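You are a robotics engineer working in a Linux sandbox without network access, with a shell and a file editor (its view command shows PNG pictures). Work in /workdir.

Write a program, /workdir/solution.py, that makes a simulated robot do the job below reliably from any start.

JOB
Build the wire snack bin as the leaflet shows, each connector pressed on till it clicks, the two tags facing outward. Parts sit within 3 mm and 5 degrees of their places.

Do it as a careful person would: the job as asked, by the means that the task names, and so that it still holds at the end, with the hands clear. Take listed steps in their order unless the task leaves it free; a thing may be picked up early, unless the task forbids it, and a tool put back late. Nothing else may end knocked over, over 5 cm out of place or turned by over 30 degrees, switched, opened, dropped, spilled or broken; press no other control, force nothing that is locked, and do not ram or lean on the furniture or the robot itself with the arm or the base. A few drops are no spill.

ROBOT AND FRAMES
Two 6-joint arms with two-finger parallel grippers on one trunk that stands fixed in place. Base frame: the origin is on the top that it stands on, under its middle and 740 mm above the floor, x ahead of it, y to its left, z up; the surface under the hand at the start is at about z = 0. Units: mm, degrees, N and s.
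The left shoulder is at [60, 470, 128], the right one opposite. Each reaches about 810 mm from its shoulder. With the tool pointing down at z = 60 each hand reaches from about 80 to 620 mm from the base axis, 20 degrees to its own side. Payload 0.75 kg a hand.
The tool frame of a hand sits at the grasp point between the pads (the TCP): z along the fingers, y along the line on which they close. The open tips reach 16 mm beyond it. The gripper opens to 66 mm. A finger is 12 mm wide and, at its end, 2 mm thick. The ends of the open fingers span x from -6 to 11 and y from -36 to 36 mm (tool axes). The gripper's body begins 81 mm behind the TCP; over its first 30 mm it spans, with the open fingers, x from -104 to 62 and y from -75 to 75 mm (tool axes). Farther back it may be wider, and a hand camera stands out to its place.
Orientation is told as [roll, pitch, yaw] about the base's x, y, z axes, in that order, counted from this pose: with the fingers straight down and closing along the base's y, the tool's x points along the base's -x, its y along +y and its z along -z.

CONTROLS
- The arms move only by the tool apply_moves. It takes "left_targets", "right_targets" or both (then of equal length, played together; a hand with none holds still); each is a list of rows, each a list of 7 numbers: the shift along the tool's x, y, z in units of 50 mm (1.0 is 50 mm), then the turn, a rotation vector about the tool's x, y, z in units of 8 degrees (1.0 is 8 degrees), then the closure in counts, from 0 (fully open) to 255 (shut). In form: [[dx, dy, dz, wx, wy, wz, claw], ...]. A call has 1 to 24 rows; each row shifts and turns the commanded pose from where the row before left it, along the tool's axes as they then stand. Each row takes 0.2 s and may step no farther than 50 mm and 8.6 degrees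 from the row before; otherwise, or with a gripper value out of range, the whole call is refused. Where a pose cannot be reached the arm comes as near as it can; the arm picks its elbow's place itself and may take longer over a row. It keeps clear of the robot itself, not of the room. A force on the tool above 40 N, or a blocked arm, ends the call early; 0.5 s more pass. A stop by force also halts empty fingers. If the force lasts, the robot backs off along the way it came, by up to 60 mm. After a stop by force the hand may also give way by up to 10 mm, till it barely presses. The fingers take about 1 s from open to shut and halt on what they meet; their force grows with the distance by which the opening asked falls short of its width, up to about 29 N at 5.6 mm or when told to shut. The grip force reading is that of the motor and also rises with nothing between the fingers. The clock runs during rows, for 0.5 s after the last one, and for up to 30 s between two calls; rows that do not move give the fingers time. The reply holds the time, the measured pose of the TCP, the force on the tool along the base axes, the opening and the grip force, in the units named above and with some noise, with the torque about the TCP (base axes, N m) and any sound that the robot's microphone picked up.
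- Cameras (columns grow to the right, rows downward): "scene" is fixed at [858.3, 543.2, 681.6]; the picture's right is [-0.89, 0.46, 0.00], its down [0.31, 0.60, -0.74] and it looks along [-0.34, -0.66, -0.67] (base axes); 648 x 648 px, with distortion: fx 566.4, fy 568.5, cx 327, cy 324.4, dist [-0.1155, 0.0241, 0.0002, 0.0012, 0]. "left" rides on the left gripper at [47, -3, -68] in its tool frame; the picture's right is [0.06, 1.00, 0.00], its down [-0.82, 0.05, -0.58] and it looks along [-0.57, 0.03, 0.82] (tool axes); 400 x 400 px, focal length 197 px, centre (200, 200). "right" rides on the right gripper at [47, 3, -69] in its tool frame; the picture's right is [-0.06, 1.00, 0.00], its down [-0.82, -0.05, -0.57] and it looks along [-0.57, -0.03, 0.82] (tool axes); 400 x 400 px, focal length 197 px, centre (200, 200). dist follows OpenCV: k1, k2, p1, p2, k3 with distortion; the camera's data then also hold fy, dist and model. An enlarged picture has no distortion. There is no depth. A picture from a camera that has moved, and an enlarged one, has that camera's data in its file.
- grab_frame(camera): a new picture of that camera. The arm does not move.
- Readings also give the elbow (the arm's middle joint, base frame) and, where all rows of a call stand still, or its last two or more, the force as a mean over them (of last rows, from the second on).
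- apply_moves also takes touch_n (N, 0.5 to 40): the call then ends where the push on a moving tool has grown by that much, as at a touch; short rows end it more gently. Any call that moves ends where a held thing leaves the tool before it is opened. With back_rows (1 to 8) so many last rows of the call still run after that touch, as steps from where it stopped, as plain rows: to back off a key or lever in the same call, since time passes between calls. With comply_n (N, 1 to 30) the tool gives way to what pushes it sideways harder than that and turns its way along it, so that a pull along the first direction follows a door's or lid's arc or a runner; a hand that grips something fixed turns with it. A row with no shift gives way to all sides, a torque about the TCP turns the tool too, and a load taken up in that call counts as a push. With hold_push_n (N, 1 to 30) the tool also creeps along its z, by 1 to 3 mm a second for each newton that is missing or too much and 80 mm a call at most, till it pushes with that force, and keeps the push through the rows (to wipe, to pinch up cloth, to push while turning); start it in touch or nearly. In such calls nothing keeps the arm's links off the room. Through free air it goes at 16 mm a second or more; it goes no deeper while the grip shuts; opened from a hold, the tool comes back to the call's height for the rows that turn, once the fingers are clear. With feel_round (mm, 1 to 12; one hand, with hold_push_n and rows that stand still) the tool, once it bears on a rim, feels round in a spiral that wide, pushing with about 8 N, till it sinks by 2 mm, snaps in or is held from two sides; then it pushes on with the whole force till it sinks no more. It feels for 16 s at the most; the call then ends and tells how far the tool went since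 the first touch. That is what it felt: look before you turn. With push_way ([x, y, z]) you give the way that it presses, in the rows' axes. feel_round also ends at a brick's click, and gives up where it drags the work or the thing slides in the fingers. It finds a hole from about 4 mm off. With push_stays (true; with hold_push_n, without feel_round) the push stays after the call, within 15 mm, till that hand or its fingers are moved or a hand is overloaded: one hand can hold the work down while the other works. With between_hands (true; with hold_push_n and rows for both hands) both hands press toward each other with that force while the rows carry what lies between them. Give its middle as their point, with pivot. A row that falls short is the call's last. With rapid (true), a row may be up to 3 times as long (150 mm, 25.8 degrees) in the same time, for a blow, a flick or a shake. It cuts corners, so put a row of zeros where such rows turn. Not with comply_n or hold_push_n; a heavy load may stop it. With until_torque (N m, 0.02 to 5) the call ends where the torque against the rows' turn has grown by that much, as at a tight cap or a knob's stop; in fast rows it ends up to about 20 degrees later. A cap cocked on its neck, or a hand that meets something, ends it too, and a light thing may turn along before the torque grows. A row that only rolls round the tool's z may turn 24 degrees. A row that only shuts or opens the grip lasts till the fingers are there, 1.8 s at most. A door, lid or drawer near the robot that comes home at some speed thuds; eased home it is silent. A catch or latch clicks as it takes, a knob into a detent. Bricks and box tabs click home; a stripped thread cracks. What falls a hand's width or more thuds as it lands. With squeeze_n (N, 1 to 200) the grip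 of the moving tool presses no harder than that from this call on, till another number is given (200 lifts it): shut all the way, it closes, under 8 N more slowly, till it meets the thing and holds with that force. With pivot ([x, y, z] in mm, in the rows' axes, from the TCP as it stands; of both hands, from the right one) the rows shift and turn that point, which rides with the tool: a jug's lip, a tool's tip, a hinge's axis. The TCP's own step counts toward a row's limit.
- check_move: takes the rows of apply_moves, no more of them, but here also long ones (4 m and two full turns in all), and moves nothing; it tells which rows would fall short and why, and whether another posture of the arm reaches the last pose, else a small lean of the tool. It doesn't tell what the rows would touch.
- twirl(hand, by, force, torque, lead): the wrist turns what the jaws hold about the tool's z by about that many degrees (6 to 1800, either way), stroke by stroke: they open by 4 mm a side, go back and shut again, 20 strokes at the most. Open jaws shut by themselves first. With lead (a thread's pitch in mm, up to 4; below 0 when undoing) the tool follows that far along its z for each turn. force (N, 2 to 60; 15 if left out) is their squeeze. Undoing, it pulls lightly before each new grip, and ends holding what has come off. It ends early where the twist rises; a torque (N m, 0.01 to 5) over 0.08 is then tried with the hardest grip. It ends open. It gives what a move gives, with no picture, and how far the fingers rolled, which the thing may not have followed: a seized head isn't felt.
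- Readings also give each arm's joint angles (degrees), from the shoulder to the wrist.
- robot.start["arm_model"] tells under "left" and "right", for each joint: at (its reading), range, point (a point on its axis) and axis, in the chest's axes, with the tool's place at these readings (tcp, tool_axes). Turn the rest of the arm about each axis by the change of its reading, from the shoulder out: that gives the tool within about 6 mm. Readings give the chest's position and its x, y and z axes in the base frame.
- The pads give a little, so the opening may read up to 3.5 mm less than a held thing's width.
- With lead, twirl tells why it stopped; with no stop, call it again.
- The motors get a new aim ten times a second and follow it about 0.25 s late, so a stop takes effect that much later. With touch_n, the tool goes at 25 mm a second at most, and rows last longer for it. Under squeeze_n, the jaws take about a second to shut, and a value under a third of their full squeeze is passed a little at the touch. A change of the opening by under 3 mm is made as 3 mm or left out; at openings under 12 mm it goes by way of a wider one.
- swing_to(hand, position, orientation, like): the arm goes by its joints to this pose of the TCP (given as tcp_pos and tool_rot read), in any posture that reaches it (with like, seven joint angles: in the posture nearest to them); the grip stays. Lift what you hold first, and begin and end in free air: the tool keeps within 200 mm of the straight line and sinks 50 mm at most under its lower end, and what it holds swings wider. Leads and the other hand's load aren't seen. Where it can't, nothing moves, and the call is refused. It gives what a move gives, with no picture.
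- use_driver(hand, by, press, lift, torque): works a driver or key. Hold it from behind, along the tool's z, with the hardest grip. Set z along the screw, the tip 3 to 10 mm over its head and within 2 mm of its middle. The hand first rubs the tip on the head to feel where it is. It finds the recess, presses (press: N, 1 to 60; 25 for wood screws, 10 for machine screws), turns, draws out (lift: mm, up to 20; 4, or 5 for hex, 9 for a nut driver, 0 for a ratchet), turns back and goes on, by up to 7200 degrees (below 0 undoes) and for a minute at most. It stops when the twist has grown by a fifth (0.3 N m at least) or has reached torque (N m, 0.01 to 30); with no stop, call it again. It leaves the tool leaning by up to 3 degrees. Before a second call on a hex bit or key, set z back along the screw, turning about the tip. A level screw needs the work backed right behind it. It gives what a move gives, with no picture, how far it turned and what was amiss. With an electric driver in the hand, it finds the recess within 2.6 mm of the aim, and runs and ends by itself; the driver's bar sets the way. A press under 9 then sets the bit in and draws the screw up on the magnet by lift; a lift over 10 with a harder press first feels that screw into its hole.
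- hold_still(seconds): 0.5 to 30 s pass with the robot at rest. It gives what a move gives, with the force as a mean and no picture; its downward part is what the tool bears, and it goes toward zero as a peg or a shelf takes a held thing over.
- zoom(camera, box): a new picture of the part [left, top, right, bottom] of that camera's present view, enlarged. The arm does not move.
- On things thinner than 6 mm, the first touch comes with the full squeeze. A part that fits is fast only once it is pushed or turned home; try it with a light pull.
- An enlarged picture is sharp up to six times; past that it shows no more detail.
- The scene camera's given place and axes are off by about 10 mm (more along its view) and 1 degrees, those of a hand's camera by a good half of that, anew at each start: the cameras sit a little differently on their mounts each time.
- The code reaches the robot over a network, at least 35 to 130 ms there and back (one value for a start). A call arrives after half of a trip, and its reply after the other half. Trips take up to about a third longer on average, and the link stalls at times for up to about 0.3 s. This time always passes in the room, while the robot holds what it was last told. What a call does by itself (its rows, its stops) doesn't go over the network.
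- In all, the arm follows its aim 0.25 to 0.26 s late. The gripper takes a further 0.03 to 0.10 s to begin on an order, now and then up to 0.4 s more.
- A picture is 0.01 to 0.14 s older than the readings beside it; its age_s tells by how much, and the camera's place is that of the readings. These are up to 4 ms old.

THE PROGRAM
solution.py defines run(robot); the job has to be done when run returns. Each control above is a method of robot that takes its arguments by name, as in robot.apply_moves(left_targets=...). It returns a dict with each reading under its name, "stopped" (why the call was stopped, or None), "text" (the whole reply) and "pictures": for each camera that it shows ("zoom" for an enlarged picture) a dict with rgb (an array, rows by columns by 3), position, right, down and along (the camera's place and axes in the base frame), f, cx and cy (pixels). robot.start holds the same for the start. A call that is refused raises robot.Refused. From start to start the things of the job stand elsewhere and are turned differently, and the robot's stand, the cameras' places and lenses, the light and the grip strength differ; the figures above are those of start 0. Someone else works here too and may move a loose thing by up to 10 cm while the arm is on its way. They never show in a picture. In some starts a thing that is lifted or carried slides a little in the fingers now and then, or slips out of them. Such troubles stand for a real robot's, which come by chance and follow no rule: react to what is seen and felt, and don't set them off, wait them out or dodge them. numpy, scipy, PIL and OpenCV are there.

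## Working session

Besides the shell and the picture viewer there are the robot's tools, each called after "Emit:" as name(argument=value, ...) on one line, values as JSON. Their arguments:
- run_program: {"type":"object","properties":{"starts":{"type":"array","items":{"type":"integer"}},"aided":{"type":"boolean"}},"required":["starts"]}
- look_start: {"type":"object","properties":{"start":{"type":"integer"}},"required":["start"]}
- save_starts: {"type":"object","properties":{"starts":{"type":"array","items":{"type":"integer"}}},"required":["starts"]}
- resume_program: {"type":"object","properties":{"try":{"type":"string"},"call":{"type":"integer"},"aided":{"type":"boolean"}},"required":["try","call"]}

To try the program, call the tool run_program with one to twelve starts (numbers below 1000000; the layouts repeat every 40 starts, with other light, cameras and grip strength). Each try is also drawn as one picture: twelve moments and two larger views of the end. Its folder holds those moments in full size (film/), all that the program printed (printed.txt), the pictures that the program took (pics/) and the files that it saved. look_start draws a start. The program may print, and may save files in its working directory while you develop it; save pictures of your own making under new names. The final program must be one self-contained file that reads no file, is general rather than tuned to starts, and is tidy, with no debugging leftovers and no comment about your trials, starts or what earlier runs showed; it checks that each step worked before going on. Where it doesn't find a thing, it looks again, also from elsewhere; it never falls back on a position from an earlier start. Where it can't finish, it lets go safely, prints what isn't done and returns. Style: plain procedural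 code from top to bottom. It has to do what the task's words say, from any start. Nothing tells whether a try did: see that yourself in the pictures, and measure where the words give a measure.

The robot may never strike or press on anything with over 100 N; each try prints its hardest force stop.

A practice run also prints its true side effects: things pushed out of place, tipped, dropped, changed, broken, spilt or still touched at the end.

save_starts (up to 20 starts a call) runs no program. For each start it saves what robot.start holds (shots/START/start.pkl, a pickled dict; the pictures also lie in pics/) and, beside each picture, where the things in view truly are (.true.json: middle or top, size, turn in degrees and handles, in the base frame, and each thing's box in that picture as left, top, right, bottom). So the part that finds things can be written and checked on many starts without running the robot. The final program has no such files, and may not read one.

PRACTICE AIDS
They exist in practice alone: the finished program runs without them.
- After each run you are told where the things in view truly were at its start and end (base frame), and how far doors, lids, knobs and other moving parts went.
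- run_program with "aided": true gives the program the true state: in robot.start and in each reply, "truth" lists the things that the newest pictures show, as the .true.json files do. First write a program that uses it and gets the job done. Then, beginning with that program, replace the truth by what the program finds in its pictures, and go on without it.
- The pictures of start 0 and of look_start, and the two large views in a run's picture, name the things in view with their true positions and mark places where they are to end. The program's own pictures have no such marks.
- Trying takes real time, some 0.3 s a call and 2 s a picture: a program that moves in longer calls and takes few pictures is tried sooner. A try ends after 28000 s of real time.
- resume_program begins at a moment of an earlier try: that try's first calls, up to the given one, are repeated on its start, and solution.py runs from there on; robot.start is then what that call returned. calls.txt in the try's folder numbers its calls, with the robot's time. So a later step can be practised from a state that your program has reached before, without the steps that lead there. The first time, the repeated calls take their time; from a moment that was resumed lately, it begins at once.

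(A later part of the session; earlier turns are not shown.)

```bash
cd /workdir; cat src/f_find.py src/g_survey.py
```

```text
# ------------------------------------------------------------------ finding the things

BIG = ("floor", "rack", "board", "leaflet")
TAG_STANCES = ([shift(z=z) @ spin(0, side) for z in (5.5, 14.5) for side in (-90, 90)] + [shift(z=30), shift(z=36)]
               + [shift(z=12) @ spin(0, -90 + lean) for lean in (-16, 16)]
               + [shift(z=22) @ spin(1, side) for side in (-90, 90, 180)])
CONNECTOR_STANCES = np.array([shift(z=10), shift(z=19)]
                             + [shift(z=16.5) @ spin(2, a) @ spin(0, 22) for a in range(0, 360, 45)]
                             + [shift(z=19) @ spin(2, a) @ spin(0, 90) for a in range(0, 180, 15)])
CELLS = np.array([shift(22.4 * x, 0, 22.4 * z) for x in (0, -1, 1) for z in (0, -1, 1)])


def outlooks(room, middle, half):
    """Views of a part of the table: first from the scene camera, then from the hands."""
    yield look(room, "scene", middle, half)
    for arm in sorted(room.arms.values(), key=lambda arm: length(middle - SHOULDER[arm.side])):
        options = viewpoints(room, arm, middle, min(half + 100, 350), min(half + 220, 500))
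        for q in options[:2] if arm.held is None else ():
            park(room, other_arm(room, arm))
            travel(room, arm, q, FULL_OPENING)
            yield look(room, arm.side, middle, half)


def search(room, view, thing, turns, middle, half, heights=(0,), doubt=RESTING):
    """Tries a big thing at its likeliest places in a view and leaves it at the best; gives how well it fits."""
    marks = marks_of(room, thing)
    if len(marks) > 300:
        marks = marks[(marks[:, RADIUS] != 1) & ((marks[:, RADIUS] == 0) | (marks[:, 2] > 70) | (marks[:, 2] < 3))]
    stances = [shift(z=z) @ spin(2, turned) for turned in turns for z in heights]
    tried = []
    taken = solids_of([other for other in others(room, thing) if other.base is None and other.kind in BIG])
    for rank, T in enumerate(sweep(view, marks[::1 + len(marks) // 200], stances, middle, half, 2.5, 5)):
        move_thing(room, thing, T)
        shown, share = fit(room, [view], [thing], [doubt], (5, 3, 1.5))[0]
        has_room = gaps(taken, np.r_[T[:2, 3], 40, 0]) > 39
        tried.append((has_room * shown * share ** 2 * (1 - 0.04 * rank), share * min(shown / 40, 1), thing.pose))
    log("search", thing.kind, view.camera, [(round(n), s, brief(T)[[0, 1, 2, 5]]) for n, s, T in tried[:3]])
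    _, share, T = max(tried, key=lambda each: each[0])
    move_thing(room, thing, T)
    return share


def find_big(room, thing, turns, middle, half, enough, **how):
    for view in outlooks(room, middle, max(half) + 60):
        if search(room, view, thing, turns, middle, half, **how) > enough:
            return view
    raise Setback(f"the {thing.kind} is not to be seen")


def lower_onto(room, thing, eye):
    """One picture leaves the distance open: the thing goes along the line of sight till it rests on something."""
    sight = thing.pose[:3, 3] - eye
    poses = pose(p=np.outer(np.arange(2, 45, 0.5) - thing.pose[2, 3], sight / sight[2])) @ thing.pose
    supports = solids_of(things_of(room, "board") + things_of(room, "rack") + [room.floor])
    supports = [column[supports[0][:, 2, 3] < BOARD_TOP] for column in supports]
    thing.pose = poses[np.argmax(gaps(supports, moved_balls(poses, thing.shape.balls)).min(axis=1) > -0.7)]


def fit_connector(room, views, connector, doubt):
    """Fits first its rims, then which end has the slots and how they are turned. The end that faces the last
    camera looks the same if it slants the other way, so that is tried too."""
    first, eye, tried = connector.pose, views[-1].pose[:3, 3], []
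    end = min(carry(first, [10 * EZ, -10 * EZ]), key=lambda point: length(point - eye))
    for angle in (0, math.pi):
        connector.pose = pose(turn(angle * unit(end - eye)), end) @ pose(p=-end) @ first
        for view in views:
            view.pose = view.taken_at
        fit(room, views, [connector], [(*doubt, 0.1)], (6, 3, 1.5))
        for T in connector.pose @ spin(0, (0, 180)):
            connector.pose = best_pose(room, views, connector, T @ spin(2, np.arange(-45, 45, 2.0)))
            shown, share = fit(room, views, [connector], [(*doubt, 3)], (1.5, 1))[0]
            tried.append((shown * (share - 0.7) + 3 * connector.pose[2, 2], shown, share, connector.pose))
    log("   flips", [t[:3] for t in tried])
    _, shown, share, connector.pose = max(tried, key=lambda each: each[0])
    return shown, share


def find_connectors(room, view, middle, half):
    """Adds the loose connectors that a view shows and that are not known yet: round grey things, once the picture
    is rid of wires and slots."""
    width = int(6 * project(view, middle)[1]) | 1
    kernel = cv2.getStructuringElement(cv2.MORPH_ELLIPSE, (width, width))
    rgb = cv2.morphologyEx(view.rgb, cv2.MORPH_CLOSE, kernel)
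    plain = SimpleNamespace(**{**vars(view), "logs": np.log(rgb + 12), "maps": {}})
    shade = (rgb / view.white).mean(axis=2)
    grey = (shade > 0.1) & (shade < 0.95) & (np.ptp(rgb / view.white, axis=2) < 0.3 * shade)
    marks = SHAPES["connector"].marks
    rims = marks[(marks[:, FACE_A] != marks[:, FACE_B]).any(axis=1)]
    for T in sweep(plain, rims, CONNECTOR_STANCES, middle, (half, half), 1.6, 30, cv2.erode(grey.astype(np.uint8), kernel, iterations=3)):
        known = solids_of(others(room, *things_of(room, "board"), *things_of(room, "rack"), *things_of(room, "tag")))
        if missing(room, "connector") and gaps(known, np.r_[T[:2, 3], 19, 0]) > 8:
            connector = new_thing("connector", T)
            rim = fit(room, [plain], [connector], [(5, 5, 3, 5, 5, 0.1)], (5, 3, 1.5))[0][1]
            if rim > 0.35:
                connector.pose = T
                shown, share = fit_connector(room, [view], connector, (5, 5, 3, 5, 5))
                lower_onto(room, connector, view.pose[:3, 3])
                log("connector?", rim, shown, share, brief(connector.pose))
                if shown > 30 and share > 0.68:
                    room.things.append(connector)


def stray_wires(room, view, scale):
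    """The view's maps of dark lines, without the known wires, the leaflet, the robot and what is beyond the table."""
    pixels = np.stack(np.meshgrid(*[np.linspace(0, view.size - 1, 80)] * 2), axis=-1)
    rays = rays_through(view, pixels).reshape(-1, 3)
    free = np.isinf(free_sight(view.pose[:3, 3], rays, solids_of(things_of(room, "leaflet")), view.robot)).reshape(80, 80)
    free &= (np.abs(spot_at(view, pixels, 0) - WORK_MIDDLE)[..., :2] < WORK_HALF + 40).all(axis=-1)
    known = wire_picture(view, np.vstack([moved_wires(thing.pose, thing.shape.wires) for thing in room.things]))
    known = cv2.dilate(known, np.ones((int(5 * scale) | 1,) * 2, np.uint8)) > 0
    free = cv2.resize(free.astype(np.float32), (view.size, view.size)) > 0.99
    return line_maps(view, True, scale).astype(np.float32) * (free & ~known)


def place_grid(room, views, grid, pixel):
    """Works out how a fallen grid lies or leans whose middle the first view shows near that pixel."""
    view, marks = views[0], grid.shape.marks[1::3]
    R = Rotation.from_quat(room.chance.normal(size=(7000, 4))).as_matrix()
    poses = pose(R, spot_at(view, pixel, 8 + 56 * (np.abs(R[:, 2, 0]) + np.abs(R[:, 2, 2]))))
    scale = project(view, spot_at(view, pixel, 40))[1]
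    maps = np.pad(stray_wires(room, view, scale), ((0, 0), (150, 150), (150, 150)))
    ways, rows, columns = map_cells(view, carry(poses, marks[:, AT]), marks[:, ALONG] @ np.swapaxes(R, 1, 2))
    cells = np.ravel_multi_index((ways, rows + 150, columns + 150), maps.shape)
    slides = np.round(scale * np.stack(every(*[np.arange(-20, 21, 2.5)] * 2), axis=1)).astype(int)
    scores = np.array([maps.take(cells + right + down * maps.shape[2]).sum(axis=1) for right, down in slides])
    poses[:, :3, 3] = spot_at(view, pixel + slides[scores.argmax(axis=0)], poses[:, 2, 3])
    scores, tried = scores.max(axis=0), []
    for _ in range(6):
        grid.pose = poses[np.argmax(scores)]
        scores[np.min([apart(T, poses)[1] for T in grid.pose @ grid.shape.alike], axis=0) < 12] = -np.inf
        for each in views:
            each.pose = each.taken_at
        for _ in range(2):
            fit(room, [view], [grid], [LOOSE], (4, 2))
            grid.pose = best_pose(room, [view], grid, grid.pose @ CELLS)
        sight = np.outer(np.arange(-60, 61, 2) * (len(views) > 1), unit(grid.pose[:3, 3] - view.pose[:3, 3]))
        grid.pose = best_pose(room, views, grid, pose(p=sight) @ grid.pose)
        shown, share = fit(room, views, [grid], [LOOSE], (4, 2, 1.2))[0]
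        sunk = max(-moved_balls(grid.pose, grid.shape.balls)[:, 2].min() - 10, 0)
        tried.append((shown * (share - 0.6) - sunk, shown, share, grid.pose))
    log("grid?", [(*t[:3], brief(t[3])) for t in sorted(tried, key=lambda t: -t[0])[:3]])
    _, shown, share, grid.pose = max(tried, key=lambda each: each[0])
    return shown > 60 and share > 0.75


def find_grid(room, view):
    """Adds a grid that has slipped back into the rack, or one that lies where the view shows unknown wires."""
    grid = new_thing("grid", np.eye(4))
    for slot in room.rack.pose @ RACK_SLOTS:
        grid.pose = slot
        if min(apart(slot, each.pose)[0] for each in things_of(room, "grid")) > 20:
            shown, share = fit(room, [view], [grid], [IN_RACK], (3, 1.5))[0]
            if shown > 25 and share > 0.8:
                grid.base = room.rack
                return room.things.append(grid)
    scale = project(view, spot_at(view, view.centre, 0))[1]
    wiry = cv2.GaussianBlur((stray_wires(room, view, scale).max(axis=0) > 0.15).astype(np.float32), (0, 0), 25 * scale)
    for _ in range(2):
        _, most, _, pixel = cv2.minMaxLoc(wiry)
        cv2.circle(wiry, pixel, int(60 * scale), 0, -1)
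        log("wiry", most, spot_at(view, np.array(pixel), 30))
        if most > 0.04:
            spot = spot_at(view, np.array(pixel), 30)
            close = look(room, view.camera, spot, 130)
            if place_grid(room, [close], grid, project(close, spot)[0]):
                return room.things.append(grid)


def body_and_ink(view, word, scale):
    """Where a picture shows the tag, and how much like lettering it looks there."""
    if (word, "ink") not in view.maps:
        coloured, kernel = (tint(view, word) > 0.5).astype(np.uint8), np.ones((int(3.5 * scale) | 1,) * 2, np.uint8)
        body = cv2.morphologyEx(coloured, cv2.MORPH_CLOSE, kernel, iterations=3)
        shade = view.logs.mean(axis=2)
        strokes = cv2.morphologyEx(shade, cv2.MORPH_CLOSE, kernel) - cv2.morphologyEx(shade, cv2.MORPH_OPEN, kernel)
        ink = cv2.blur(np.clip((strokes - 0.06) / 0.1, 0, 1) * cv2.erode(body, kernel), kernel.shape)
        view.maps[word, "ink"] = body, ink
    return view.maps[word, "ink"]


def tag_scores(room, views, tag, poses):
    """How well the tag's outline and lettering, at each of the poses, agree with the views."""
    boxes = tag.shape.solids + [LETTERING]
    solids = [(poses[:, None] @ np.array([box.pose for box in boxes])).reshape(-1, 4, 4),
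              np.tile([box.half for box in boxes], (len(poses), 1)), np.zeros(4 * len(poses), bool)]
    total = np.zeros(len(poses))
    for view in views:
        middle, scale = project(view, np.median(poses[:, :3, 3], axis=0))
        pixels = middle + scale * np.stack(np.meshgrid(*[np.linspace(-39, 39, 32)] * 2), axis=-1)
        body, ink = body_and_ink(view, tag.word, scale)
        body, ink = sample(body, pixels).ravel() > 0, sample(ink, pixels).ravel()
        eye, rays = view.pose[:3, 3], rays_through(view, pixels.reshape(-1, 2))
        free = np.where(body, np.inf, free_sight(eye, rays, solids_of(others(room, tag), opaque_only=True), view.robot))
        own = depths(solids, eye, rays).reshape(len(poses), 4, -1)
        hit = own[:, :3].min(axis=1) < free
        letters = hit & body & (own[:, 3] < own[:, :3].min(axis=1))
        total += ((hit & body).sum(1) + 1 + letters @ (2 * ink - 0.8)) / ((hit | body).sum(1) + 1)
    return total / len(views)


def patches(view, word):
    """Pixels in the middle of the patches that have the tag's colour and about its size, largest first."""
    _, _, stats, _ = cv2.connectedComponentsWithStats((tint(view, word) > 0.5).astype(np.uint8))
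    middles = stats[1:, :2] + stats[1:, 2:4] / 2
    spots = spot_at(view, middles, 20)
    areas = stats[1:, 4] / project(view, spots)[1] ** 2
    fitting = (areas > 200) & (areas < 3200) & (np.abs(spots - WORK_MIDDLE)[:, :2] < WORK_HALF + 40).all(axis=1)
    return middles[fitting][np.argsort(-areas[fitting])]


def place_tag(room, views, tag, pixel):
    """Works out how the tag stands or lies whose middle the first view shows at that pixel."""
    poses = spin(2, np.arange(0, 360, 12.0))[:, None] @ np.array(TAG_STANCES)
    poses = poses.reshape(-1, 4, 4)
    poses[:, :3, 3] = spot_at(views[0], pixel, poses[:, 2, 3])
    scores, tried = tag_scores(room, views, tag, poses), []
    for _ in range(7):
        tag.pose = poses[np.argmax(scores)]
        scores[apart(tag.pose, poses)[1] < 30] = -1
        fit(room, views, [tag], [LOOSE], (6, 3, 1.5))
        if len(views) == 1:
            lower_onto(room, tag, views[0].pose[:3, 3])
        tried.append((tag_scores(room, views, tag, tag.pose[None])[0], tag.pose))
    log("tag?", tag.word, [(s, brief(T)) for s, T in sorted(tried, key=lambda pair: -pair[0])[:3]])
    score, tag.pose = max(tried, key=lambda pair: pair[0])
    return score


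def find_tag(room, view, word):
    """Adds the tag, if it is not known and the view shows it."""
    for pixel in patches(view, word)[:3] if all(thing.word != word for thing in room.things) else ():
        spot, tag = spot_at(view, pixel, 20), new_thing("tag", np.eye(4), word)
        close = look(room, view.camera, spot, 60)
        if place_tag(room, [close], tag, project(close, spot)[0]) > 0.66:
            room.things.append(tag)
            return

# ------------------------------------------------------------------ taking stock and calibrating


def add_thing(room, kind, T=np.eye(4), base=None):
    room.things.append(new_thing(kind, T, base=base))
    return room.things[-1]


def level_scene(room, view, things):
    """Corrects the scene camera's height and tilt by things that stand on the table."""
    if view.camera == "scene":
        view.doubt = np.array([60, 60, 80, 5, 5, 5])
        fit(room, [view], things, [RESTING] * len(things), (5, 3, 1.5))
        room.scene_pose = view.pose


def survey(room):
    """Clears the view and finds the floor, the rack of grids, the leaflet and the board."""
    for arm in room.arms.values():
        resync(room, arm)
        place = np.r_[arm.tool[:2, 3], 340]
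        raised = joints_for(arm.side, tool_pose(place, bearing(place - SHOULDER[arm.side]), 35), arm.q)
        follow(room, arm, [np.r_[raised[:5], arm.q[5]]] if np.isfinite(raised).all() else [], keep=0)
        park(room, arm)
    room.floor = add_thing(room, "floor")
    view = find_big(room, room.floor, np.arange(0, 180, 2), WORK_MIDDLE, WORK_HALF, 0.75, doubt=(30, 30, 30, 2, 2, 8))
    room.floor.pose = pose(about(2, bearing(room.floor.pose[:3, 0])),
                           spot_at(view, project(view, room.floor.pose[:3, 3])[0], 0))
    level_scene(room, view, [room.floor])
    room.rack = add_thing(room, "rack")
    for slot in RACK_SLOTS:
        add_thing(room, "grid", slot, room.rack)
    view = find_big(room, room.rack, np.arange(-90, 90, 2), WORK_MIDDLE, WORK_HALF, 0.62)
    level_scene(room, view, [room.floor, room.rack])
    find_big(room, add_thing(room, "leaflet"), np.arange(-45, 45), np.array([280, 30, 100]), (160, 400), 0.5,
             doubt=(15, 15, 2, 0.3, 2, 5))
    find_big(room, add_thing(room, "board"), np.arange(0, 360, 2), WORK_MIDDLE, WORK_HALF, 0.2)


def solve_calibration(room, sightings, first_floor):
    """Finds the joints' offsets, the cameras' mounts and the floor's place that explain all sightings of it."""
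    feet = np.c_[FEET, np.zeros(len(FEET))]
    doubt = np.array([20, 20, 1.5] + [1.5, 1.5, 1.5, 3, 3, 3, 5, 5, 5, 0.5, 0.5, 0.5] * 2)

    def unpack(x):
        return (shift(x[0], x[1]) @ first_floor @ spin(2, x[2]),
                {side: (own[:6], room.arms[side].told_mount @ nudge(own[6:] * TO_RADIANS))
                 for side, own in zip(SIDES, x[3:].reshape(2, 12))})

    def errors(x):
        floor, arms = unpack(x)
        listed = [0.8 * x / doubt]
        for side, reading, seen in sightings:
            expected = carry(inverse(forward(side, reading + arms[side][0]) @ arms[side][1]) @ floor, feet)
            listed.append(((unit(expected) - unit(carry(seen, feet))) * length(expected)[:, None]).ravel())
        return np.concatenate(listed)

    solution = least_squares(errors, room.calibration, loss="soft_l1", f_scale=1.5, x_scale=doubt, ftol=1e-5)
    room.calibration = solution.x
    floor, arms = unpack(solution.x)
    for side, arm in room.arms.items():
        arm.q = arm.q - arm.offset + arms[side][0]
        arm.offset, arm.mount = arms[side]
        arm.tool = forward(side, arm.q)
    change = floor @ inverse(room.floor.pose)
    room.scene_pose = change @ room.scene_pose
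    for thing in room.things:
        thing.pose = change @ thing.pose
    return np.sqrt((solution.fun[len(doubt):].reshape(len(sightings), -1) ** 2).mean(axis=1))


def calibrate(room):
    """Each hand's camera looks at the floor from postures as unlike each other as may be."""
    sightings, floor, first_floor = [], room.floor, room.floor.pose
    for arm in room.arms.values():
        options = viewpoints(room, arm, floor.pose[:3, 3], 200, 430, 3000)
        visited, seen_before = [], len(sightings)
        while len(sightings) < seen_before + 9:
            if len(visited) == min(15, len(options)):
                raise Setback(f"the {arm.side} hand's camera does not find the floor")
            novelty = cdist(options * [2, 1.5, 1.5, 1, 1, 0.6], np.array(visited or [arm.q]) * [2, 1.5, 1.5, 1, 1, 0.6])
            visited.append(options[np.argmax(novelty.min(axis=1)) if visited else np.argmin(novelty)])
            travel(room, arm, visited[-1], FULL_OPENING)
            known = floor.pose
            view = look(room, arm.side, known[:3, 3], 190)
            share = search(room, view, floor, bearing(known[:3, 0]) + np.arange(-8, 9, 2), known[:3, 3], (55, 55),
                           heights=(-16, -8, 0, 8, 16), doubt=(30, 30, 30, 5, 5, 8))
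            seen, floor.pose = inverse(view.taken_at) @ floor.pose, known
            log('cal share', share)
            if share > 0.84:
                sightings.append((arm.side, arm.q - arm.offset, seen))
                misfit = solve_calibration(room, sightings, first_floor)
                log("calibration", arm.side, misfit * 10, brief(floor.pose))
                if misfit.max() > 1.3:
                    solve_calibration(room, sightings[:-1], first_floor)
                    raise Setback("the floor has moved")
        park(room, arm)
    log("calibrated", room.calibration)


def find_parts(room):
    """Looks for the parts that are not known: where one was lost, round the board, then all over."""
    middles = room.lost_at + [things_of(room, "board")[0].pose[:3, 3]] + [WORK_MIDDLE + y * EY for y in (0, -380, 380)]
    areas = [(outlooks(room, middle, 225), middle) for middle in middles]
    for _, (outlook, middle) in itertools.product(range(3), areas):
        view = next(outlook, None) if any(missing(room, kind) for kind in PARTS) else None
        if view is not None:
            if missing(room, "grid"):
                find_grid(room, view)
            if missing(room, "connector"):
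                find_connectors(room, view, middle, 225)
            for word in WORDS:
                find_tag(room, view, word)
    room.lost_at = []


def new_room(robot):
    start = robot.start
    room = SimpleNamespace(robot=robot, arms={side: new_arm(start, side) for side in SIDES}, lenses=start["pictures"],
                           scene_pose=camera_pose(start["pictures"]["scene"]), white={}, calibration=np.zeros(27),
                           things=[], lost_at=[], seats=SEATS, grasps={}, floor=None, rack=None, prepared=False, floor_placed=False, clicks=0, margin=45.0, unrest=0.0,
                           chance=np.random.default_rng(0))
    take_in(room, start)
    return room
```

```bash
cd /workdir; cat src/h_plan.py
```

```text
# ------------------------------------------------------------------ choosing grasps
# A part gets to its seat by a chain of holds (an arm and a grasp). From one hold to the next it is
# handed over in the air or put down on the table.

LIFT, HOVER, BACK_OFF, PRESS_GAP = 34.0, 22.0, 45.0, 8.0
PAD = 6.5  # from the TCP to the middle of the pads
DROP = {"grid": 0.0, "connector": 6.0, "tag": 3.0}  # how far above its seat a part is let go


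def grasp(R, point, depth, opening, width, cost=0.0, sink=0.0):
    """Both ways round of the pinch that has the tool's point (0, 0, depth) at `point` of the part.
    The hand goes `sink` deeper if nothing holds it up."""
    return [(pose(R @ about(2, flip), point) @ shift(z=-depth), opening, width, cost, sink) for flip in (0, 180)]


def grid_grasps():
    """In the grid's plane the fingers reach past the frame and pinch a thin wire.
    Square to it they pinch the frame, with one fingertip in a cell."""
    ways = []
    for edge in about(1, (0, 90, 180, 270)):
        for x, tilt in itertools.product((-33.6, -11.2, 11.2, 33.6), range(-60, 61, 15)):
            ways += grasp(edge @ about(1, tilt) @ TOOL_DOWN, edge @ (x, 0, 43), PAD, 22, 1.8,
                          abs(x) / 120 + (tilt / 90) ** 2)
        for x, tilt, face in itertools.product((-22.4, 0, 22.4), (-34, -17, 0, 17, 34), (-90, 90)):
            ways += grasp(edge @ about(0, face) @ about(1, tilt) @ TOOL_DOWN, edge @ (x, 0, 56), 15.2 + abs(tilt) / 9,
                          20, 3.0, 1.2 + abs(x) / 120 + (tilt / 50) ** 2, 5 + abs(tilt) / 17)
    return ways


def connector_grasps():
    """Across the body between its slots: from above, and from the side or from below if it has fallen over."""
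    return [way for corner in (45, 135, 225, 315) for aside in (-12, 0, 12)
            for tilt in (0, 15, 28, 40, 50, 58, 90, 125, 145, 165, 180)
            for way in grasp(about(2, corner + aside) @ about(1, -tilt) @ TOOL_DOWN, (0, 0, 3 * np.sign(90 - tilt)), 10,
                             48, 34.8, abs(aside) / 40 + min(tilt / 60, 1) ** 4)[:1 + (35 < tilt < 150)]]


def tag_grasps():
    """Across the bar's thickness; across the width, at the bar or in the middle; across the length."""
    ways = [way for x in (-12, 0, 12) for tilt in range(-75, 76, 15)
            for way in grasp(about(1, tilt) @ TOOL_DOWN, (x, 0, 15.5), 10, 24, 10, abs(x) / 60 + (tilt / 110) ** 2)]
    for lean in range(-30, 136, 15):
        R = about(0, lean) @ about(2, 90) @ TOOL_DOWN
        y = 3.5 - 6 * abs(R[2, 2]) if lean > 20 else 0
        ways += grasp(R, (0, y, 10.5 + 6 * abs(R[1, 2])), 16, 56, 43, 0.4)
        ways += grasp(R, (0, y, 0), 16, 56, 43, 0.3) if lean > 40 else []
    for swing in range(-45, 46, 15):
        ways += grasp(about(2, swing) @ about(0, -90), (0, 3.5 - 6 * abs(math.sin(math.radians(swing))), 0), 16, 54, 41, 0.5)
    return ways


def presses():
    """The shut fingers with their lowest corner a little above a point."""
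    ways = []
    for heading, tilt, flip in itertools.product(range(0, 360, 10), range(6, 61, 6), (0, 180)):
        corner = shift(6 if flip == 0 else -6, 0, 16)
        ways.append((tool_pose(PRESS_GAP * EZ, heading, tilt) @ spin(2, flip) @ inverse(corner), 0, 0, (tilt / 50) ** 2, 0))
    return ways


def meeting_costs(grasps):
    """For each grasp of the left hand and each of the right: the cost of handing over, and where to meet."""
    y, yaw, lean, roll = every((-60, 0, 60), (70, 90, 110, 250, 270, 290), (-25, 0, 25), range(0, 360, 30))
    meetings = pose(about(2, yaw) @ about(0, lean) @ about(1, roll), np.c_[np.full(len(y), 430), y, np.full(len(y), 290)])
    tools = meetings[:, None] @ grasps.pose
    left, right = (np.maximum(posture_cost(joints_for(side, tools)), posture_cost(joints_for(side, tools @ shift(z=-BACK_OFF))))
                   + np.where((tools[..., 2, 2] < 0.1) & (SIGN[side] * tools[..., 1, 2] > 0), 0, np.inf) for side in SIDES)
    best = np.array([np.argmin(column[:, None] + right, axis=0) for column in left.T])
    cost = left[best, np.arange(len(best))[:, None]] + right[best, np.arange(len(best))]
    hands = moved_balls(grasps.pose, grasps.hand)[:, ::2]
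    for own, row in zip(hands, cost):
        row[np.isfinite(row)] += crowding(gap_between(hands[np.isfinite(row)], own).min(axis=1, initial=99) / 5)
    return cost, meetings[best]


def grasps_for(room, kind):
    """The grasps of a kind of part, or the presses; the palms are made bigger to keep their distance."""
    if kind not in room.grasps:
        listed = {"grid": grid_grasps, "connector": connector_grasps, "tag": tag_grasps, "press": presses}[kind]()
        poses, openings, widths, costs, sinks = map(np.array, zip(*listed))
        hands = np.array([hand_balls(opening) for opening in openings])
        hands[:, -len(PALM):, 3] += 12 if kind == "press" else 5
        grasps = SimpleNamespace(pose=poses, opening=openings, width=widths, cost=costs, sink=sinks, hand=hands)
        if kind != "press":
            far_away = shift(1000, 0, 1000)
            palms = moved_balls(far_away @ poses, hands[:, -len(PALM):])
            grasps.cost[gaps(solids_of([new_thing(kind, far_away)]), palms).min(axis=1) < 0] = np.inf
            grasps.swap, grasps.meeting = meeting_costs(grasps)
        room.grasps[kind] = grasps
    return room.grasps[kind]


def crowding(gap):
    """The cost of working with so small a gap."""
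    return np.where(gap > 0.8, 2 * np.maximum(1 - gap / 7, 0) ** 2, np.inf)


def ways_at(tools, rise):
    """The tool's poses at a part, lifted from there and backed off from there."""
    return np.stack([tools, shift(z=rise) @ tools, tools @ shift(z=-BACK_OFF)])


def reach_costs(side, tools, rise):
    q = joints_for(side, ways_at(tools, rise))
    cost = posture_cost(q)
    return np.where(np.abs(q - q[0]).max(axis=(0, -1)) < 45, 0.7 * cost[0] + 0.3 * cost.max(axis=0), np.inf)


def best_hold(room, grasps, places, rise, leave_out=(), limit=np.inf):
    """The cheapest of the grasps that serves at all these places: its cost, the arm and its number."""
    tools, best = np.array(places)[:, None] @ grasps.pose, (limit, None, None)
    for arm in room.arms.values():
        cost = reach_costs(arm.side, tools, rise).max(axis=0) + grasps.cost
        cost += room.chance.uniform(0, room.unrest, len(cost))
        for some in np.array_split(np.argsort(cost), len(cost) // 12):
            some = some[cost[some] < best[0]]
            if len(some):
                q = joints_for(arm.side, ways_at(tools[:, some], rise))
                total = cost[some] + crowding(clearance(room, arm, q, grasps.hand[some], leave_out, False).min(axis=(0, 1)))
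                if total.min() < best[0]:
                    best = (total.min(), arm, some[np.argmin(total)])
    return best


def rests_for(room, thing):
    """Where a connector or a tag may wait for another grasp: on a free part of the table, a connector also on a
    free seat. Gives pairs of a pose and the seat, if it is one."""
    if thing.kind == "grid":
        return []
    step, turns, lying = (30, (0, 30, 60), shift(z=10)) if thing.kind == "connector" else \
        (45, range(0, 360, 30), shift(z=5.5) @ spin(0, -90))
    x, y = every(range(290, 590, step), range(-240, 480, step))
    around = solids_of(others(room, thing))
    free = np.all([gaps(around, np.c_[x, y, 0 * x + z, 0 * x], table=False) > 42 for z in (8, 70)], axis=0)
    rests = [(shift(*spot) @ spin(2, turned) @ lying, None) for spot in np.c_[x, y][free] for turned in turns]
    return rests + [(shift(z=DROP[thing.kind]) @ room.floor.pose @ seat.place, seat) for seat in room.seats
                    if seat.kind == thing.kind == "connector" and part_on(room, seat) is None]


def cheapest_chain(cost, swap, sources, sinks):
    """The nodes of the cheapest chain, and its cost. The first nodes are the holds, the others the places."""
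    count = len(swap)
    places, holds = np.nonzero(np.isfinite(cost))
    left, right = np.nonzero(np.isfinite(swap))
    graph = coo_matrix((np.r_[cost[places, holds] + 0.8, swap[left, right] + 1.5],
                        (np.r_[places + 2 * count, left], np.r_[holds, right + count])), shape=(len(cost) + 2 * count,) * 2)
    totals, before, _ = dijkstra(graph.tocsr(), False, sources, return_predecessors=True, min_only=True)
    nodes = [sinks[np.argmin(totals[sinks])]]
    while before[nodes[0]] >= 0:
        nodes.insert(0, before[nodes[0]])
    return nodes, totals[nodes[-1]]


def clear_chain(room, thing, grasps, places, rises, sources, sinks):
    """The cheapest chain whose holds have room at their places. Room is worked out only where a chain leads."""
    count, tools = len(grasps.pose), places[:, None] @ grasps.pose
    cost = np.array([np.hstack([reach_costs(side, row, rise) + grasps.cost for side in SIDES])
                     for row, rise in zip(tools, rises)])
    cost += room.chance.uniform(0, room.unrest, cost.shape)
    swap, checked = grasps.swap + room.chance.uniform(0, room.unrest, grasps.swap.shape), set()
    while True:
        nodes, total = cheapest_chain(cost, swap, sources, 2 * count + sinks)
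        visits = {(max(pair) - 2 * count, min(pair) // count) for pair in zip(nodes, nodes[1:]) if max(pair) >= 2 * count}
        if visits <= checked:
            return nodes, total
        for place, hand in visits - checked:
            row = cost[place, hand * count:(hand + 1) * count]
            fair = np.isfinite(row)
            q = joints_for(SIDES[hand], ways_at(tools[place, fair], rises[place]))
            row[fair] += crowding(clearance(room, room.arms[SIDES[hand]], q, grasps.hand[fair], [thing], False).min(axis=0))
        checked |= visits


def hold_of(grasps, arm, number):
    return SimpleNamespace(arm=arm, tool=grasps.pose[number], opening=grasps.opening[number],
                           width=grasps.width[number], sink=grasps.sink[number])


def plan(room, thing, seat):
    """The next step on the cheapest way of bringing the thing to its seat."""
    grasps, holder = SimpleNamespace(**vars(grasps_for(room, thing.kind))), holder_of(room, thing)
    arms, count, drop = list(room.arms.values()), len(grasps.pose), DROP[thing.kind]
    goals = [(T, seat) for T in shift(z=drop) @ room.floor.pose @ seat.place @ thing.shape.alike]
    source = 2 * count + len(goals)
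    if holder:
        nearest = np.argmin(sum(apart(grasps.pose, inverse(holder.grip))) + grasps.cost)
        grasps.pose = grasps.pose.copy()
        grasps.pose[nearest] = inverse(holder.grip)
        source = nearest + count * arms.index(holder)
    stops = goals + [(thing.pose, None)] * (holder is None)
    for with_rests in (False, True):
        stops += rests_for(room, thing) if with_rests else []
        rises = [HOVER - drop] * len(goals) + [LIFT] * (len(stops) - len(goals))
        nodes, total = clear_chain(room, thing, grasps, np.array([T for T, _ in stops]), rises, [source], np.arange(len(goals)))
        if total < (3.0 if holder else 4.5):
            break
    log("plan", thing.kind, "cost", total, "of", len(stops), [(SIDES[n // count], int(n % count), brief(grasps.pose[n % count])) if n < 2 * count else brief(stops[n - 2 * count][0]) for n in nodes])
    if not np.isfinite(total):
        raise Setback(f"no grasp brings the {thing.kind} to its place")
    step, *later = [hold_of(grasps, arms[node // count], node % count) for node in nodes if node < 2 * count]
    step.total = total
    if holder is None:
        step.action = "pick"
    elif nodes[1] < 2 * count:
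        step.action, step.next = "hand over", later[0]
        step.place = grasps.meeting[min(nodes[:2]), max(nodes[:2]) - count]
    else:
        step.place, step.seat = stops[nodes[1] - 2 * count]
        step.action = "fit" if step.seat else "put down"
    return step


def beside_bin(room):
    return [thing for thing in others(room, room.floor) if thing.seat is None]


def building_cost(room, T, limit):
    """How hard the seats are to reach with the floor at T; it stops counting at the limit."""
    parts = [new_thing(seat.kind, T @ seat.place) for seat in SEATS]
    around, total = beside_bin(room) + [new_thing("floor", T)], 0.0
    for number in sorted(range(len(parts)), key=lambda number: -abs(parts[number].pose[0, 3] - 470)):
        trial, part = SimpleNamespace(**{**vars(room), "things": around + parts[:number]}), parts[number]
        cost, arm, _ = best_hold(trial, grasps_for(room, part.kind), [shift(z=DROP[part.kind]) @ part.pose],
                                 HOVER - DROP[part.kind], limit=math.sqrt(limit - total))
        if arm is None:
            return np.inf
        total += cost ** 2
    return total


def place_for_floor(room):
    """Where the floor is to stand for the work, and which way its front is to be."""
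    start = room.floor.pose
    x, y, turned = every(range(-90, 61, 15), range(-60, 61, 20), range(-60, 61, 12))
    goals = pose(about(2, turned) @ start[:3, :3], start[:3, 3] + np.c_[x, y, 0 * x])
    far = np.hypot(x, y)
    effort = 3 * (far + np.abs(turned) > 0) + far / 20 + np.abs(turned) / 12 + 15 * ((far > 45) | (np.abs(turned) > 25))
    solids, feet = solids_of(beside_bin(room)), room.floor.shape.balls
    flips = spin(2, (0,) if any(thing.seat for thing in room.things) else (0, 180))
    least_gap = min(gaps(solids, moved_balls(start, feet), table=False).min() - 1, 12)
    best = (200.0, None, None)
    for number in np.argsort(effort):
        way = np.array([blend(start, goals[number], share) for share in (0.25, 0.5, 0.75, 1)])
        if effort[number] < best[0] and gaps(solids, moved_balls(way, feet), table=False).min() > least_gap:
            for flip in flips:
                cost = effort[number] + building_cost(room, goals[number] @ flip, best[0] - effort[number])
                if cost < best[0]:
                    best = (cost, goals[number], flip)
    if best[1] is None:
        raise Setback("there is no place at which the hands reach all of the bin")
    log("floor place", best[0], step_of(inverse(start) @ best[1]) / TO_RADIANS, brief(best[1] @ best[2]))
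    return best[1:]
```

```bash
cd /workdir; cat src/i_act.py
```

```text
# ------------------------------------------------------------------ looking closely

HELD = {"grid": (5, 1.5, 5, 2.5, 5, 2.5), "connector": (2, 2, 2, 0.7, 0.7, 1.2), "tag": (4, 4, 4, 5, 5, 5)}
AT_REST = {"grid": (5, 5, 5, 3, 3, 3), "connector": (6, 6, 3, 3, 3, 3), "tag": (5, 5, 5, 4, 4, 4)}
SPAN = {"grid": 100, "connector": 55, "tag": 60}  # how much of the surroundings a close look takes in
ENOUGH = {"grid": 0.7, "connector": 0.5, "tag": 0.4}  # the share of a part's marks that has to fit
FACES = {  # points, with their normals, that tell the most about a part's pose
    "grid": np.array([(x, 0, z, 0, y, 0) for x in (-56, 0, 56) for z in (-56, 0, 56) for y in (-1, 1)]),
    "connector": np.array([(*(19 * out + z * EZ), *out) for out in about(2, (0, 90, 180, 270))[..., 0] for z in (-5, 3)]),
    "tag": np.array([(x, 6 * y, z, 0, y, 0) for x in (-20, 20) for z in (-18, 18) for y in (-1, 1)]
                    + [(23 * x, 0, 15, x, 0, 0) for x in (-1, 1)] + [(x, 0, 22, 0, 0, 1) for x in (-20, 20)])}


def views_of(room, arm, middle, half):
    """Pictures of a spot: from this hand, the scene camera and the other hand, as far as they face it."""
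    return [look(room, camera, middle, half) for camera in (arm.side, "scene", other_arm(room, arm).side)
            if unit(carry(inverse(eye_of(room, camera)), middle))[2] > 0.72]


def fits(thing, shown, share):
    return shown >= 15 and share >= ENOUGH.get(thing.kind, 0.6)


def confirm(thing, shown, share):
    log("  seen", thing.kind, shown, share, brief(thing.pose), true_of(thing))
    if not fits(thing, shown, share):
        raise Setback(f"the {thing.kind} is not where it should be")


def go_and_see(room, thing):
    """Takes the nearest empty hand to where its camera sees the most of the thing's faces."""
    middle, holder = thing.pose[:3, 3], holder_of(room, thing)
    arm = min(room.arms.values(), key=lambda arm: (arm.held is not None, length(middle - SHOULDER[arm.side])))
    if holder is None:
        park(room, other_arm(room, arm))
    near = 85 + SPAN[thing.kind] + 70 * (holder is not None)
    options = viewpoints(room, arm, middle, near, near + 130, 2000)
    if len(options):
        points, normals = carry(thing.pose, FACES[thing.kind][:, :3]), FACES[thing.kind][:, 3:] @ thing.pose[:3, :3].T
        solids, balls = solids_of(others(room, thing), opaque_only=True), robot_balls(other_arm(room, arm))
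        seen = np.array([np.clip((unit(eye - points) * normals).sum(axis=1), 0, 0.75) @ in_sight(eye, points, solids, balls)
                         for eye in carry(forward(arm.side, options), arm.mount[:3, 3])])
        cost = np.abs(options - arm.q).max(axis=1) / 100 - 8 * seen / max(seen.max(), 1)
        log("  vantage", len(options), seen.max(), seen[np.argmin(cost)])
        travel(room, arm, options[np.argmin(cost + room.chance.uniform(0, room.unrest, len(cost)))], FULL_OPENING)
    return arm


def inspect(room, thing):
    """A close look tells how a loose part lies."""
    arm = go_and_see(room, thing)
    views = [look(room, camera, thing.pose[:3, 3], SPAN[thing.kind] * (1.3 if thing.kind == "grid" else 1))
             for camera in (arm.side, "scene")]
    if thing.kind == "connector":
        locate(room, views, thing, (6, 6, 6, 6, 6, 0.1))
        found = fits(thing, *fit_connector(room, views, thing, (6, 6, 6, 6, 6)))
    elif thing.kind == "grid":
        found = place_grid(room, views, thing, project(views[0], thing.pose[:3, 3])[0])
    else:
        found = any(place_tag(room, views, thing, pixel) > 0.66 for pixel in patches(views[0], thing.word)[:1])
    log("  inspected", thing.kind, found, brief(thing.pose), true_of(thing))
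    if not found:
        forget(room, thing)
        raise Setback(f"the {thing.kind} is not where it should be")


def ways_to_slide(arm):
    """How a held part may have moved: between the pads, and a grid also round a wire that they pinch."""
    pads = arm.tool @ shift(z=PAD)
    x, z, swung = every(np.arange(-12, 13, 2), np.arange(-12, 13, 2), np.arange(-40, 41, 2.5))
    ways = [pose(about(1, swung), np.c_[x, 0 * x, z])]
    for wire in arm.grip[:3, :3].T[::2] if arm.held.kind == "grid" else ():
        ways.append(pose(Rotation.from_rotvec(np.outer(np.arange(-25, 25, 0.5), wire), degrees=True).as_matrix()))
    return [pads @ way @ inverse(pads) for way in ways]


def gauge(room, arm, views, also=()):
    """Measures how the part lies in the fingers, and where the things in `also` stand. If it is not as it was,
    the ways in which it may have slid are tried, and for a grid whether it is a whole cell off."""
    thing, enough = arm.held, ENOUGH[arm.held.kind]
    for each in also:
        confirm(each, *locate(room, views, each))
    for view in views:
        view.doubt = view.doubt * (1 if also or view.camera == views[0].camera else 3)
    posed = [thing, *also, *views]
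    first, trials = [each.pose for each in posed], []

    def adopt(poses):
        for each, T in zip(posed, poses):
            move_thing(room, each, T)

    def attempt(T, handicap, aligned=False):
        adopt([T] + first[1:])
        if aligned:
            align(room, views, thing)
        for reaches in ((5, 2.5, 1.2), (2, 1.2)):
            shown, share = fit(room, views, [thing, *also], [HELD[thing.kind]] + [RESTING] * len(also), reaches)[0]
        trials.append((shown * (share - enough) - handicap, shown, share, [each.pose for each in posed]))
        trials.sort(key=lambda trial: -trial[0])

    def in_doubt():
        return trials[0][2] < enough + 0.2

    attempt(first[0], 0)
    if in_doubt() and not also:
        attempt(first[0], 3, aligned=True)
    if in_doubt():
        adopt(first)
        for slides in 2 * ways_to_slide(arm):
            thing.pose = best_pose(room, views, thing, slides @ thing.pose)
        attempt(thing.pose, 6, aligned=not also)
    for T in trials[0][3][0] @ CELLS[1:] if in_doubt() and thing.kind == "grid" else ():
        attempt(T, 14, aligned=not also)
    _, shown, share, poses = trials[0]
    adopt(poses)
    log("  trials", len(trials), [t[:3] for t in trials[:3]], "grip change", step_of(inverse(arm.grip) @ inverse(arm.tool) @ thing.pose) / TO_RADIANS, [step_of(inverse(v.taken_at) @ v.pose)[:3] for v in views])
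    confirm(thing, shown, share)
    arm.grip = inverse(arm.tool) @ thing.pose


# ------------------------------------------------------------------ handling the parts

EMPTY = 0.3  # below this opening there is nothing between the fingers


def take_hold(room, thing, hold):
    """The last stretch to a grasp, along the fingers, and the pinch."""
    arm, T = hold.arm, thing.pose @ hold.tool
    way = T[:3, 2]
    glide(room, arm, T @ shift(z=-24))
    settle(room, arm, T @ shift(z=-16), way, across=1.2, along=4)
    if ease_to(room, arm, T @ shift(z=-hold.sink / 2), way, step=6) > 3:
        raise Setback(f"the {arm.side} hand meets something")
    settle(room, arm, T @ shift(z=-hold.sink / 2), way, across=1.0, along=1.5, tries=4)
    if hold.sink:
        ease_to(room, arm, T @ shift(z=hold.sink), way, step=2.5, limit=4)
        relax(room, arm)
    set_fingers(room, arm, 0)
    log("  shut", arm.width, "for", hold.width, miss(arm, T, ORIGIN))
    if arm.width < EMPTY or abs(arm.width - hold.width) > 2.5:
        raise Setback(f"the fingers do not have the {thing.kind} as they should")
    x, _, z = (inverse(arm.tool) @ T)[:3, 3]
    arm.held, arm.grip = thing, shift(x, 0, z) @ inverse(hold.tool)
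    thing.base = thing.seat = None


def let_go(room, arm, opening):
    relax(room, arm)
    arm.held = None
    set_fingers(room, arm, opening)
    glide(room, arm, arm.tool @ shift(z=-18))
    glide(room, arm, arm.tool @ shift(z=18 - BACK_OFF))


def pick_up(room, thing, step):
    arm = step.arm
    park(room, other_arm(room, arm))
    travel(room, arm, joints_for(arm.side, thing.pose @ step.tool @ shift(z=-BACK_OFF)), step.opening)
    views = views_of(room, arm, thing.pose[:3, 3], SPAN[thing.kind])
    if thing.base is room.rack:
        confirm(room.rack, *locate(room, views, room.rack))
        confirm(thing, *fit(room, views, [thing, room.rack], [IN_RACK, RESTING], (2, 1.2))[0])
    else:
        confirm(thing, *locate(room, views, thing, AT_REST[thing.kind]))
    take_hold(room, thing, step)
    if ease_to(room, arm, shift(z=LIFT) @ arm.tool, EZ, step=12, near=3, limit=14) > 8:
        raise Setback(f"the {thing.kind} does not come free")


def hand_over(room, thing, step):
    giver = holder_of(room, thing)
    taker = other_arm(room, giver)
    park(room, taker)
    travel(room, giver, joints_for(giver.side, step.place @ inverse(giver.grip)))
    views = views_of(room, go_and_see(room, thing), thing.pose[:3, 3], SPAN[thing.kind])
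    gauge(room, giver, views)
    travel(room, taker, joints_for(taker.side, thing.pose @ step.next.tool @ shift(z=-BACK_OFF)), step.next.opening)
    gauge(room, giver, views_of(room, taker, thing.pose[:3, 3], SPAN[thing.kind]) + views[:1])
    take_hold(room, thing, step.next)
    let_go(room, giver, step.opening)
    park(room, giver)


def put_down(room, thing, step):
    arm, T = step.arm, step.place @ inverse(step.arm.grip)
    park(room, other_arm(room, arm))
    travel(room, arm, joints_for(arm.side, shift(z=LIFT) @ T))
    gauge(room, arm, views_of(room, arm, thing.pose[:3, 3], SPAN[thing.kind]))
    T = step.place @ inverse(arm.grip)
    glide(room, arm, shift(z=12) @ T)
    ease_to(room, arm, shift(z=-0.5) @ T, -EZ, step=4, limit=4)
    let_go(room, arm, step.opening)


def roomy_approach(room, arm, T):
    """Joint angles a little above T, to the side that has the most room."""
    ways = np.vstack([about(2, np.arange(0, 360, 30)) @ (34, 0, 22), 40 * EZ])
    q = joints_for(arm.side, pose(p=np.array([0.3, 0.65, 1])[:, None, None] * ways) @ T, joints_for(arm.side, T))
    cost = posture_cost(q).max(axis=0)
    fair = np.isfinite(cost)
    if not fair.any():
        raise Setback(f"the {arm.side} arm cannot reach that far")
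    cost[fair] -= np.minimum(clearance(room, arm, q[:, fair], bulk(arm)), 24).sum(axis=0) / 6
    return q[-1, np.argmin(cost)]


def off_seat(room, thing, seat):
    """Shift (the floor's axes) and angle between a part and its seat."""
    _, wide = apart(room.floor.pose @ seat.place @ thing.shape.alike, thing.pose)
    return carry(inverse(room.floor.pose), thing.pose[:3, 3]) - seat.place[:3, 3], wide.min()


def fit_in(room, thing, step):
    """Lowers the part onto its seat. A tag comes from outside, so that its long leg leads it onto the wire."""
    arm, floor, drop = step.arm, room.floor, DROP[thing.kind]
    place = inverse(floor.pose) @ shift(z=-drop) @ step.place
    outside, inside = (5.0, 0.8) if thing.kind == "tag" else (0.0, 0.0)

    def tool_at(height, inward=0.0):
        return floor.pose @ shift(0, inward, height) @ place @ inverse(arm.grip)

    def check():
        middle = thing.pose[:3, 3] - 25 * EZ * (thing.kind == "grid")
        gauge(room, arm, views_of(room, arm, middle, SPAN[thing.kind] + 15), [floor])
        return carry(inverse(arm.tool), thing.pose[:3, 3] - 56 * EZ * (thing.kind == "grid"))

    def lower(twists):
        """Where a connector's slots miss the wires, it is twisted to and fro."""
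        grip = arm.grip
        for twist in twists:
            arm.grip = grip @ spin(2, twist)
            left = ease_to(room, arm, tool_at(drop - 1, inside), -EZ, lowest, step=2.5, limit=6)
            relax(room, arm)
            log("  twist", twist, left)
            if left < 3:
                return
        arm.grip = grip

    park(room, other_arm(room, arm))
    travel(room, arm, roomy_approach(room, arm, tool_at(HOVER, -outside)))
    watcher = go_and_see(room, thing)
    lowest = check()
    for _ in range(3):
        glide(room, arm, tool_at(HOVER + 2, -outside))
        settle(room, arm, tool_at(HOVER, -outside), -EZ, lowest, across=1.0)
        lowest = check()
        settle(room, arm, tool_at(HOVER - 2, inside), -EZ, lowest)
        lower((0, 3, -3, -6, 6) if thing.kind == "connector" else (0,))
        lowest = check()
        off, angle = off_seat(room, thing, step.seat)
        log("  lowered", off, angle)
        if length(off[:2]) < 2.5 and off[2] < drop + 3 and angle < (2.5 if thing.kind == "grid" else 8):
            let_go(room, arm, step.opening)
            thing.pose, thing.base, thing.seat = floor.pose @ place, floor, step.seat
            check_seated(room, [thing], arm, SPAN[thing.kind] + 15)
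            return park(room, watcher)
        ease_to(room, arm, shift(z=HOVER - off[2]) @ arm.tool, EZ, step=8, near=2)
    raise Setback(f"the {thing.kind} does not go onto its seat")


def misplaced(room, parts, arm, half):
    """Those of the parts that pictures from where the arms stand do not show on their seats."""
    views = views_of(room, arm, np.mean([part.pose[:3, 3] for part in parts], axis=0), half)
    confirm(room.floor, *locate(room, views, room.floor))
    wrong = []
    for part in parts:
        part.pose = room.floor.pose @ part.seat.place
        shown, share = fit(room, views, [part, room.floor], [(2, 2, 3, 2, 2, 2), RESTING], (4, 2, 1.2))[0]
        off, angle = off_seat(room, part, part.seat)
        high = 8.0 if part.kind == "connector" else 0.0
        log("  seated", part.kind, shown, share, off, angle, true_of(part))
        if not fits(part, shown, share) or length(off - np.clip(off[2], 0, high) * EZ) > 2.8 or angle > 4.5 + high:
            wrong.append(part)
    return wrong


def check_seated(room, parts, arm, half):
    """A part that does not seem to sit right gets two more looks from close by, and then counts as loose."""
    for part in misplaced(room, parts, arm, half) if parts else ():
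        if all(misplaced(room, [part], go_and_see(room, part), SPAN[part.kind] + 15) for _ in range(2)):
            part.base = part.seat = None
            raise Setback(f"a {part.kind} does not sit right")


def press_home(room, connector):
    """Presses on a connector, over the grids that carry it, harder and harder till it clicks."""
    options, place = grasps_for(room, "press"), connector.seat.place
    spot = shift(*(-5.5 * np.sign(place[:2, 3])), 10) @ place
    _, arm, number = best_hold(room, options, [room.floor.pose @ spot], LIFT)
    if arm is None:
        raise Setback("no hand reaches the connector's top")
    tool = spot @ shift(z=-PRESS_GAP) @ options.pose[number]
    tip = carry(inverse(tool), spot[:3, 3])
    park(room, other_arm(room, arm))
    travel(room, arm, joints_for(arm.side, shift(z=LIFT) @ room.floor.pose @ tool))
    if misplaced(room, [connector], arm, SPAN["connector"] + 15):
        raise Setback("the connector does not sit right")
    T, clicks = room.floor.pose @ tool, room.clicks
    glide(room, arm, shift(z=14) @ T)
    settle(room, arm, shift(z=10) @ T, -EZ, tip, across=1.0)
    ease_to(room, arm, shift(z=-4) @ T, -EZ, tip, step=3, limit=4)
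    try:
        for force in (10, 14, 17, 20, 23, 26, 29, 31, 33, 35, 36):
            if room.clicks == clicks and length(miss(arm, T, tip)[:2]) < 8:
                push(room, arm, T, -force * EZ)
                log("  push", force, arm.force, miss(arm, T, tip))
    finally:
        connector.clicked = room.clicks > clicks
    relax(room, arm)
    glide(room, arm, shift(z=LIFT) @ arm.tool)
    if not connector.clicked:
        raise Setback("the connector does not click")


def bring(room, thing, seat):
    """Takes a part to its seat, hold by hold."""
    actions = {"pick": pick_up, "hand over": hand_over, "put down": put_down, "fit": fit_in}
    for _ in range(9):
        if holder_of(room, thing) is None and thing.base is None:
            inspect(room, thing)
        step = plan(room, thing, seat)
        log("STEP", step.action, thing.kind, step.arm.side)
        actions[step.action](room, thing, step)
        if thing.seat is seat:
            return
    raise Setback(f"the {thing.kind} does not get to its seat")


def slide_floor(room, goal):
    """Takes the floor by a foot and slides it to the goal."""
    floor, grasps, start = room.floor, grasps_for(room, "connector"), room.floor.pose
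    feet = [shift(x, y, 12) for x, y in FEET]
    options = [best_hold(room, grasps, [start @ foot, goal @ foot], 10) for foot in feet]
    best = np.argmin([option[0] + abs(x) / 200 for option, (x, _) in zip(options, FEET)])
    _, arm, number = options[best]
    if arm is None:
        raise Setback("no hand reaches a foot of the floor")
    hold = hold_of(grasps, arm, number)
    hold.tool = feet[best] @ hold.tool
    log("STEP slide", arm.side, FEET[best], brief(start @ hold.tool))
    park(room, other_arm(room, arm))
    travel(room, arm, joints_for(arm.side, start @ hold.tool @ shift(z=-BACK_OFF)), hold.opening)
    confirm(floor, *locate(room, views_of(room, arm, carry(start, feet[best][:3, 3] / 2), 150), floor))
    take_hold(room, floor, hold)
    arm.held = None
    grasped = arm.tool
    for share in (0.25, 0.5, 0.75, 1):
        glide(room, arm, blend(start, goal, share) @ inverse(start) @ grasped)
    move_thing(room, floor, pose(goal[:3, :3], goal[:3, 3] + (floor.pose - start)[:3, 3]))
    let_go(room, arm, hold.opening)
    park(room, arm)
```

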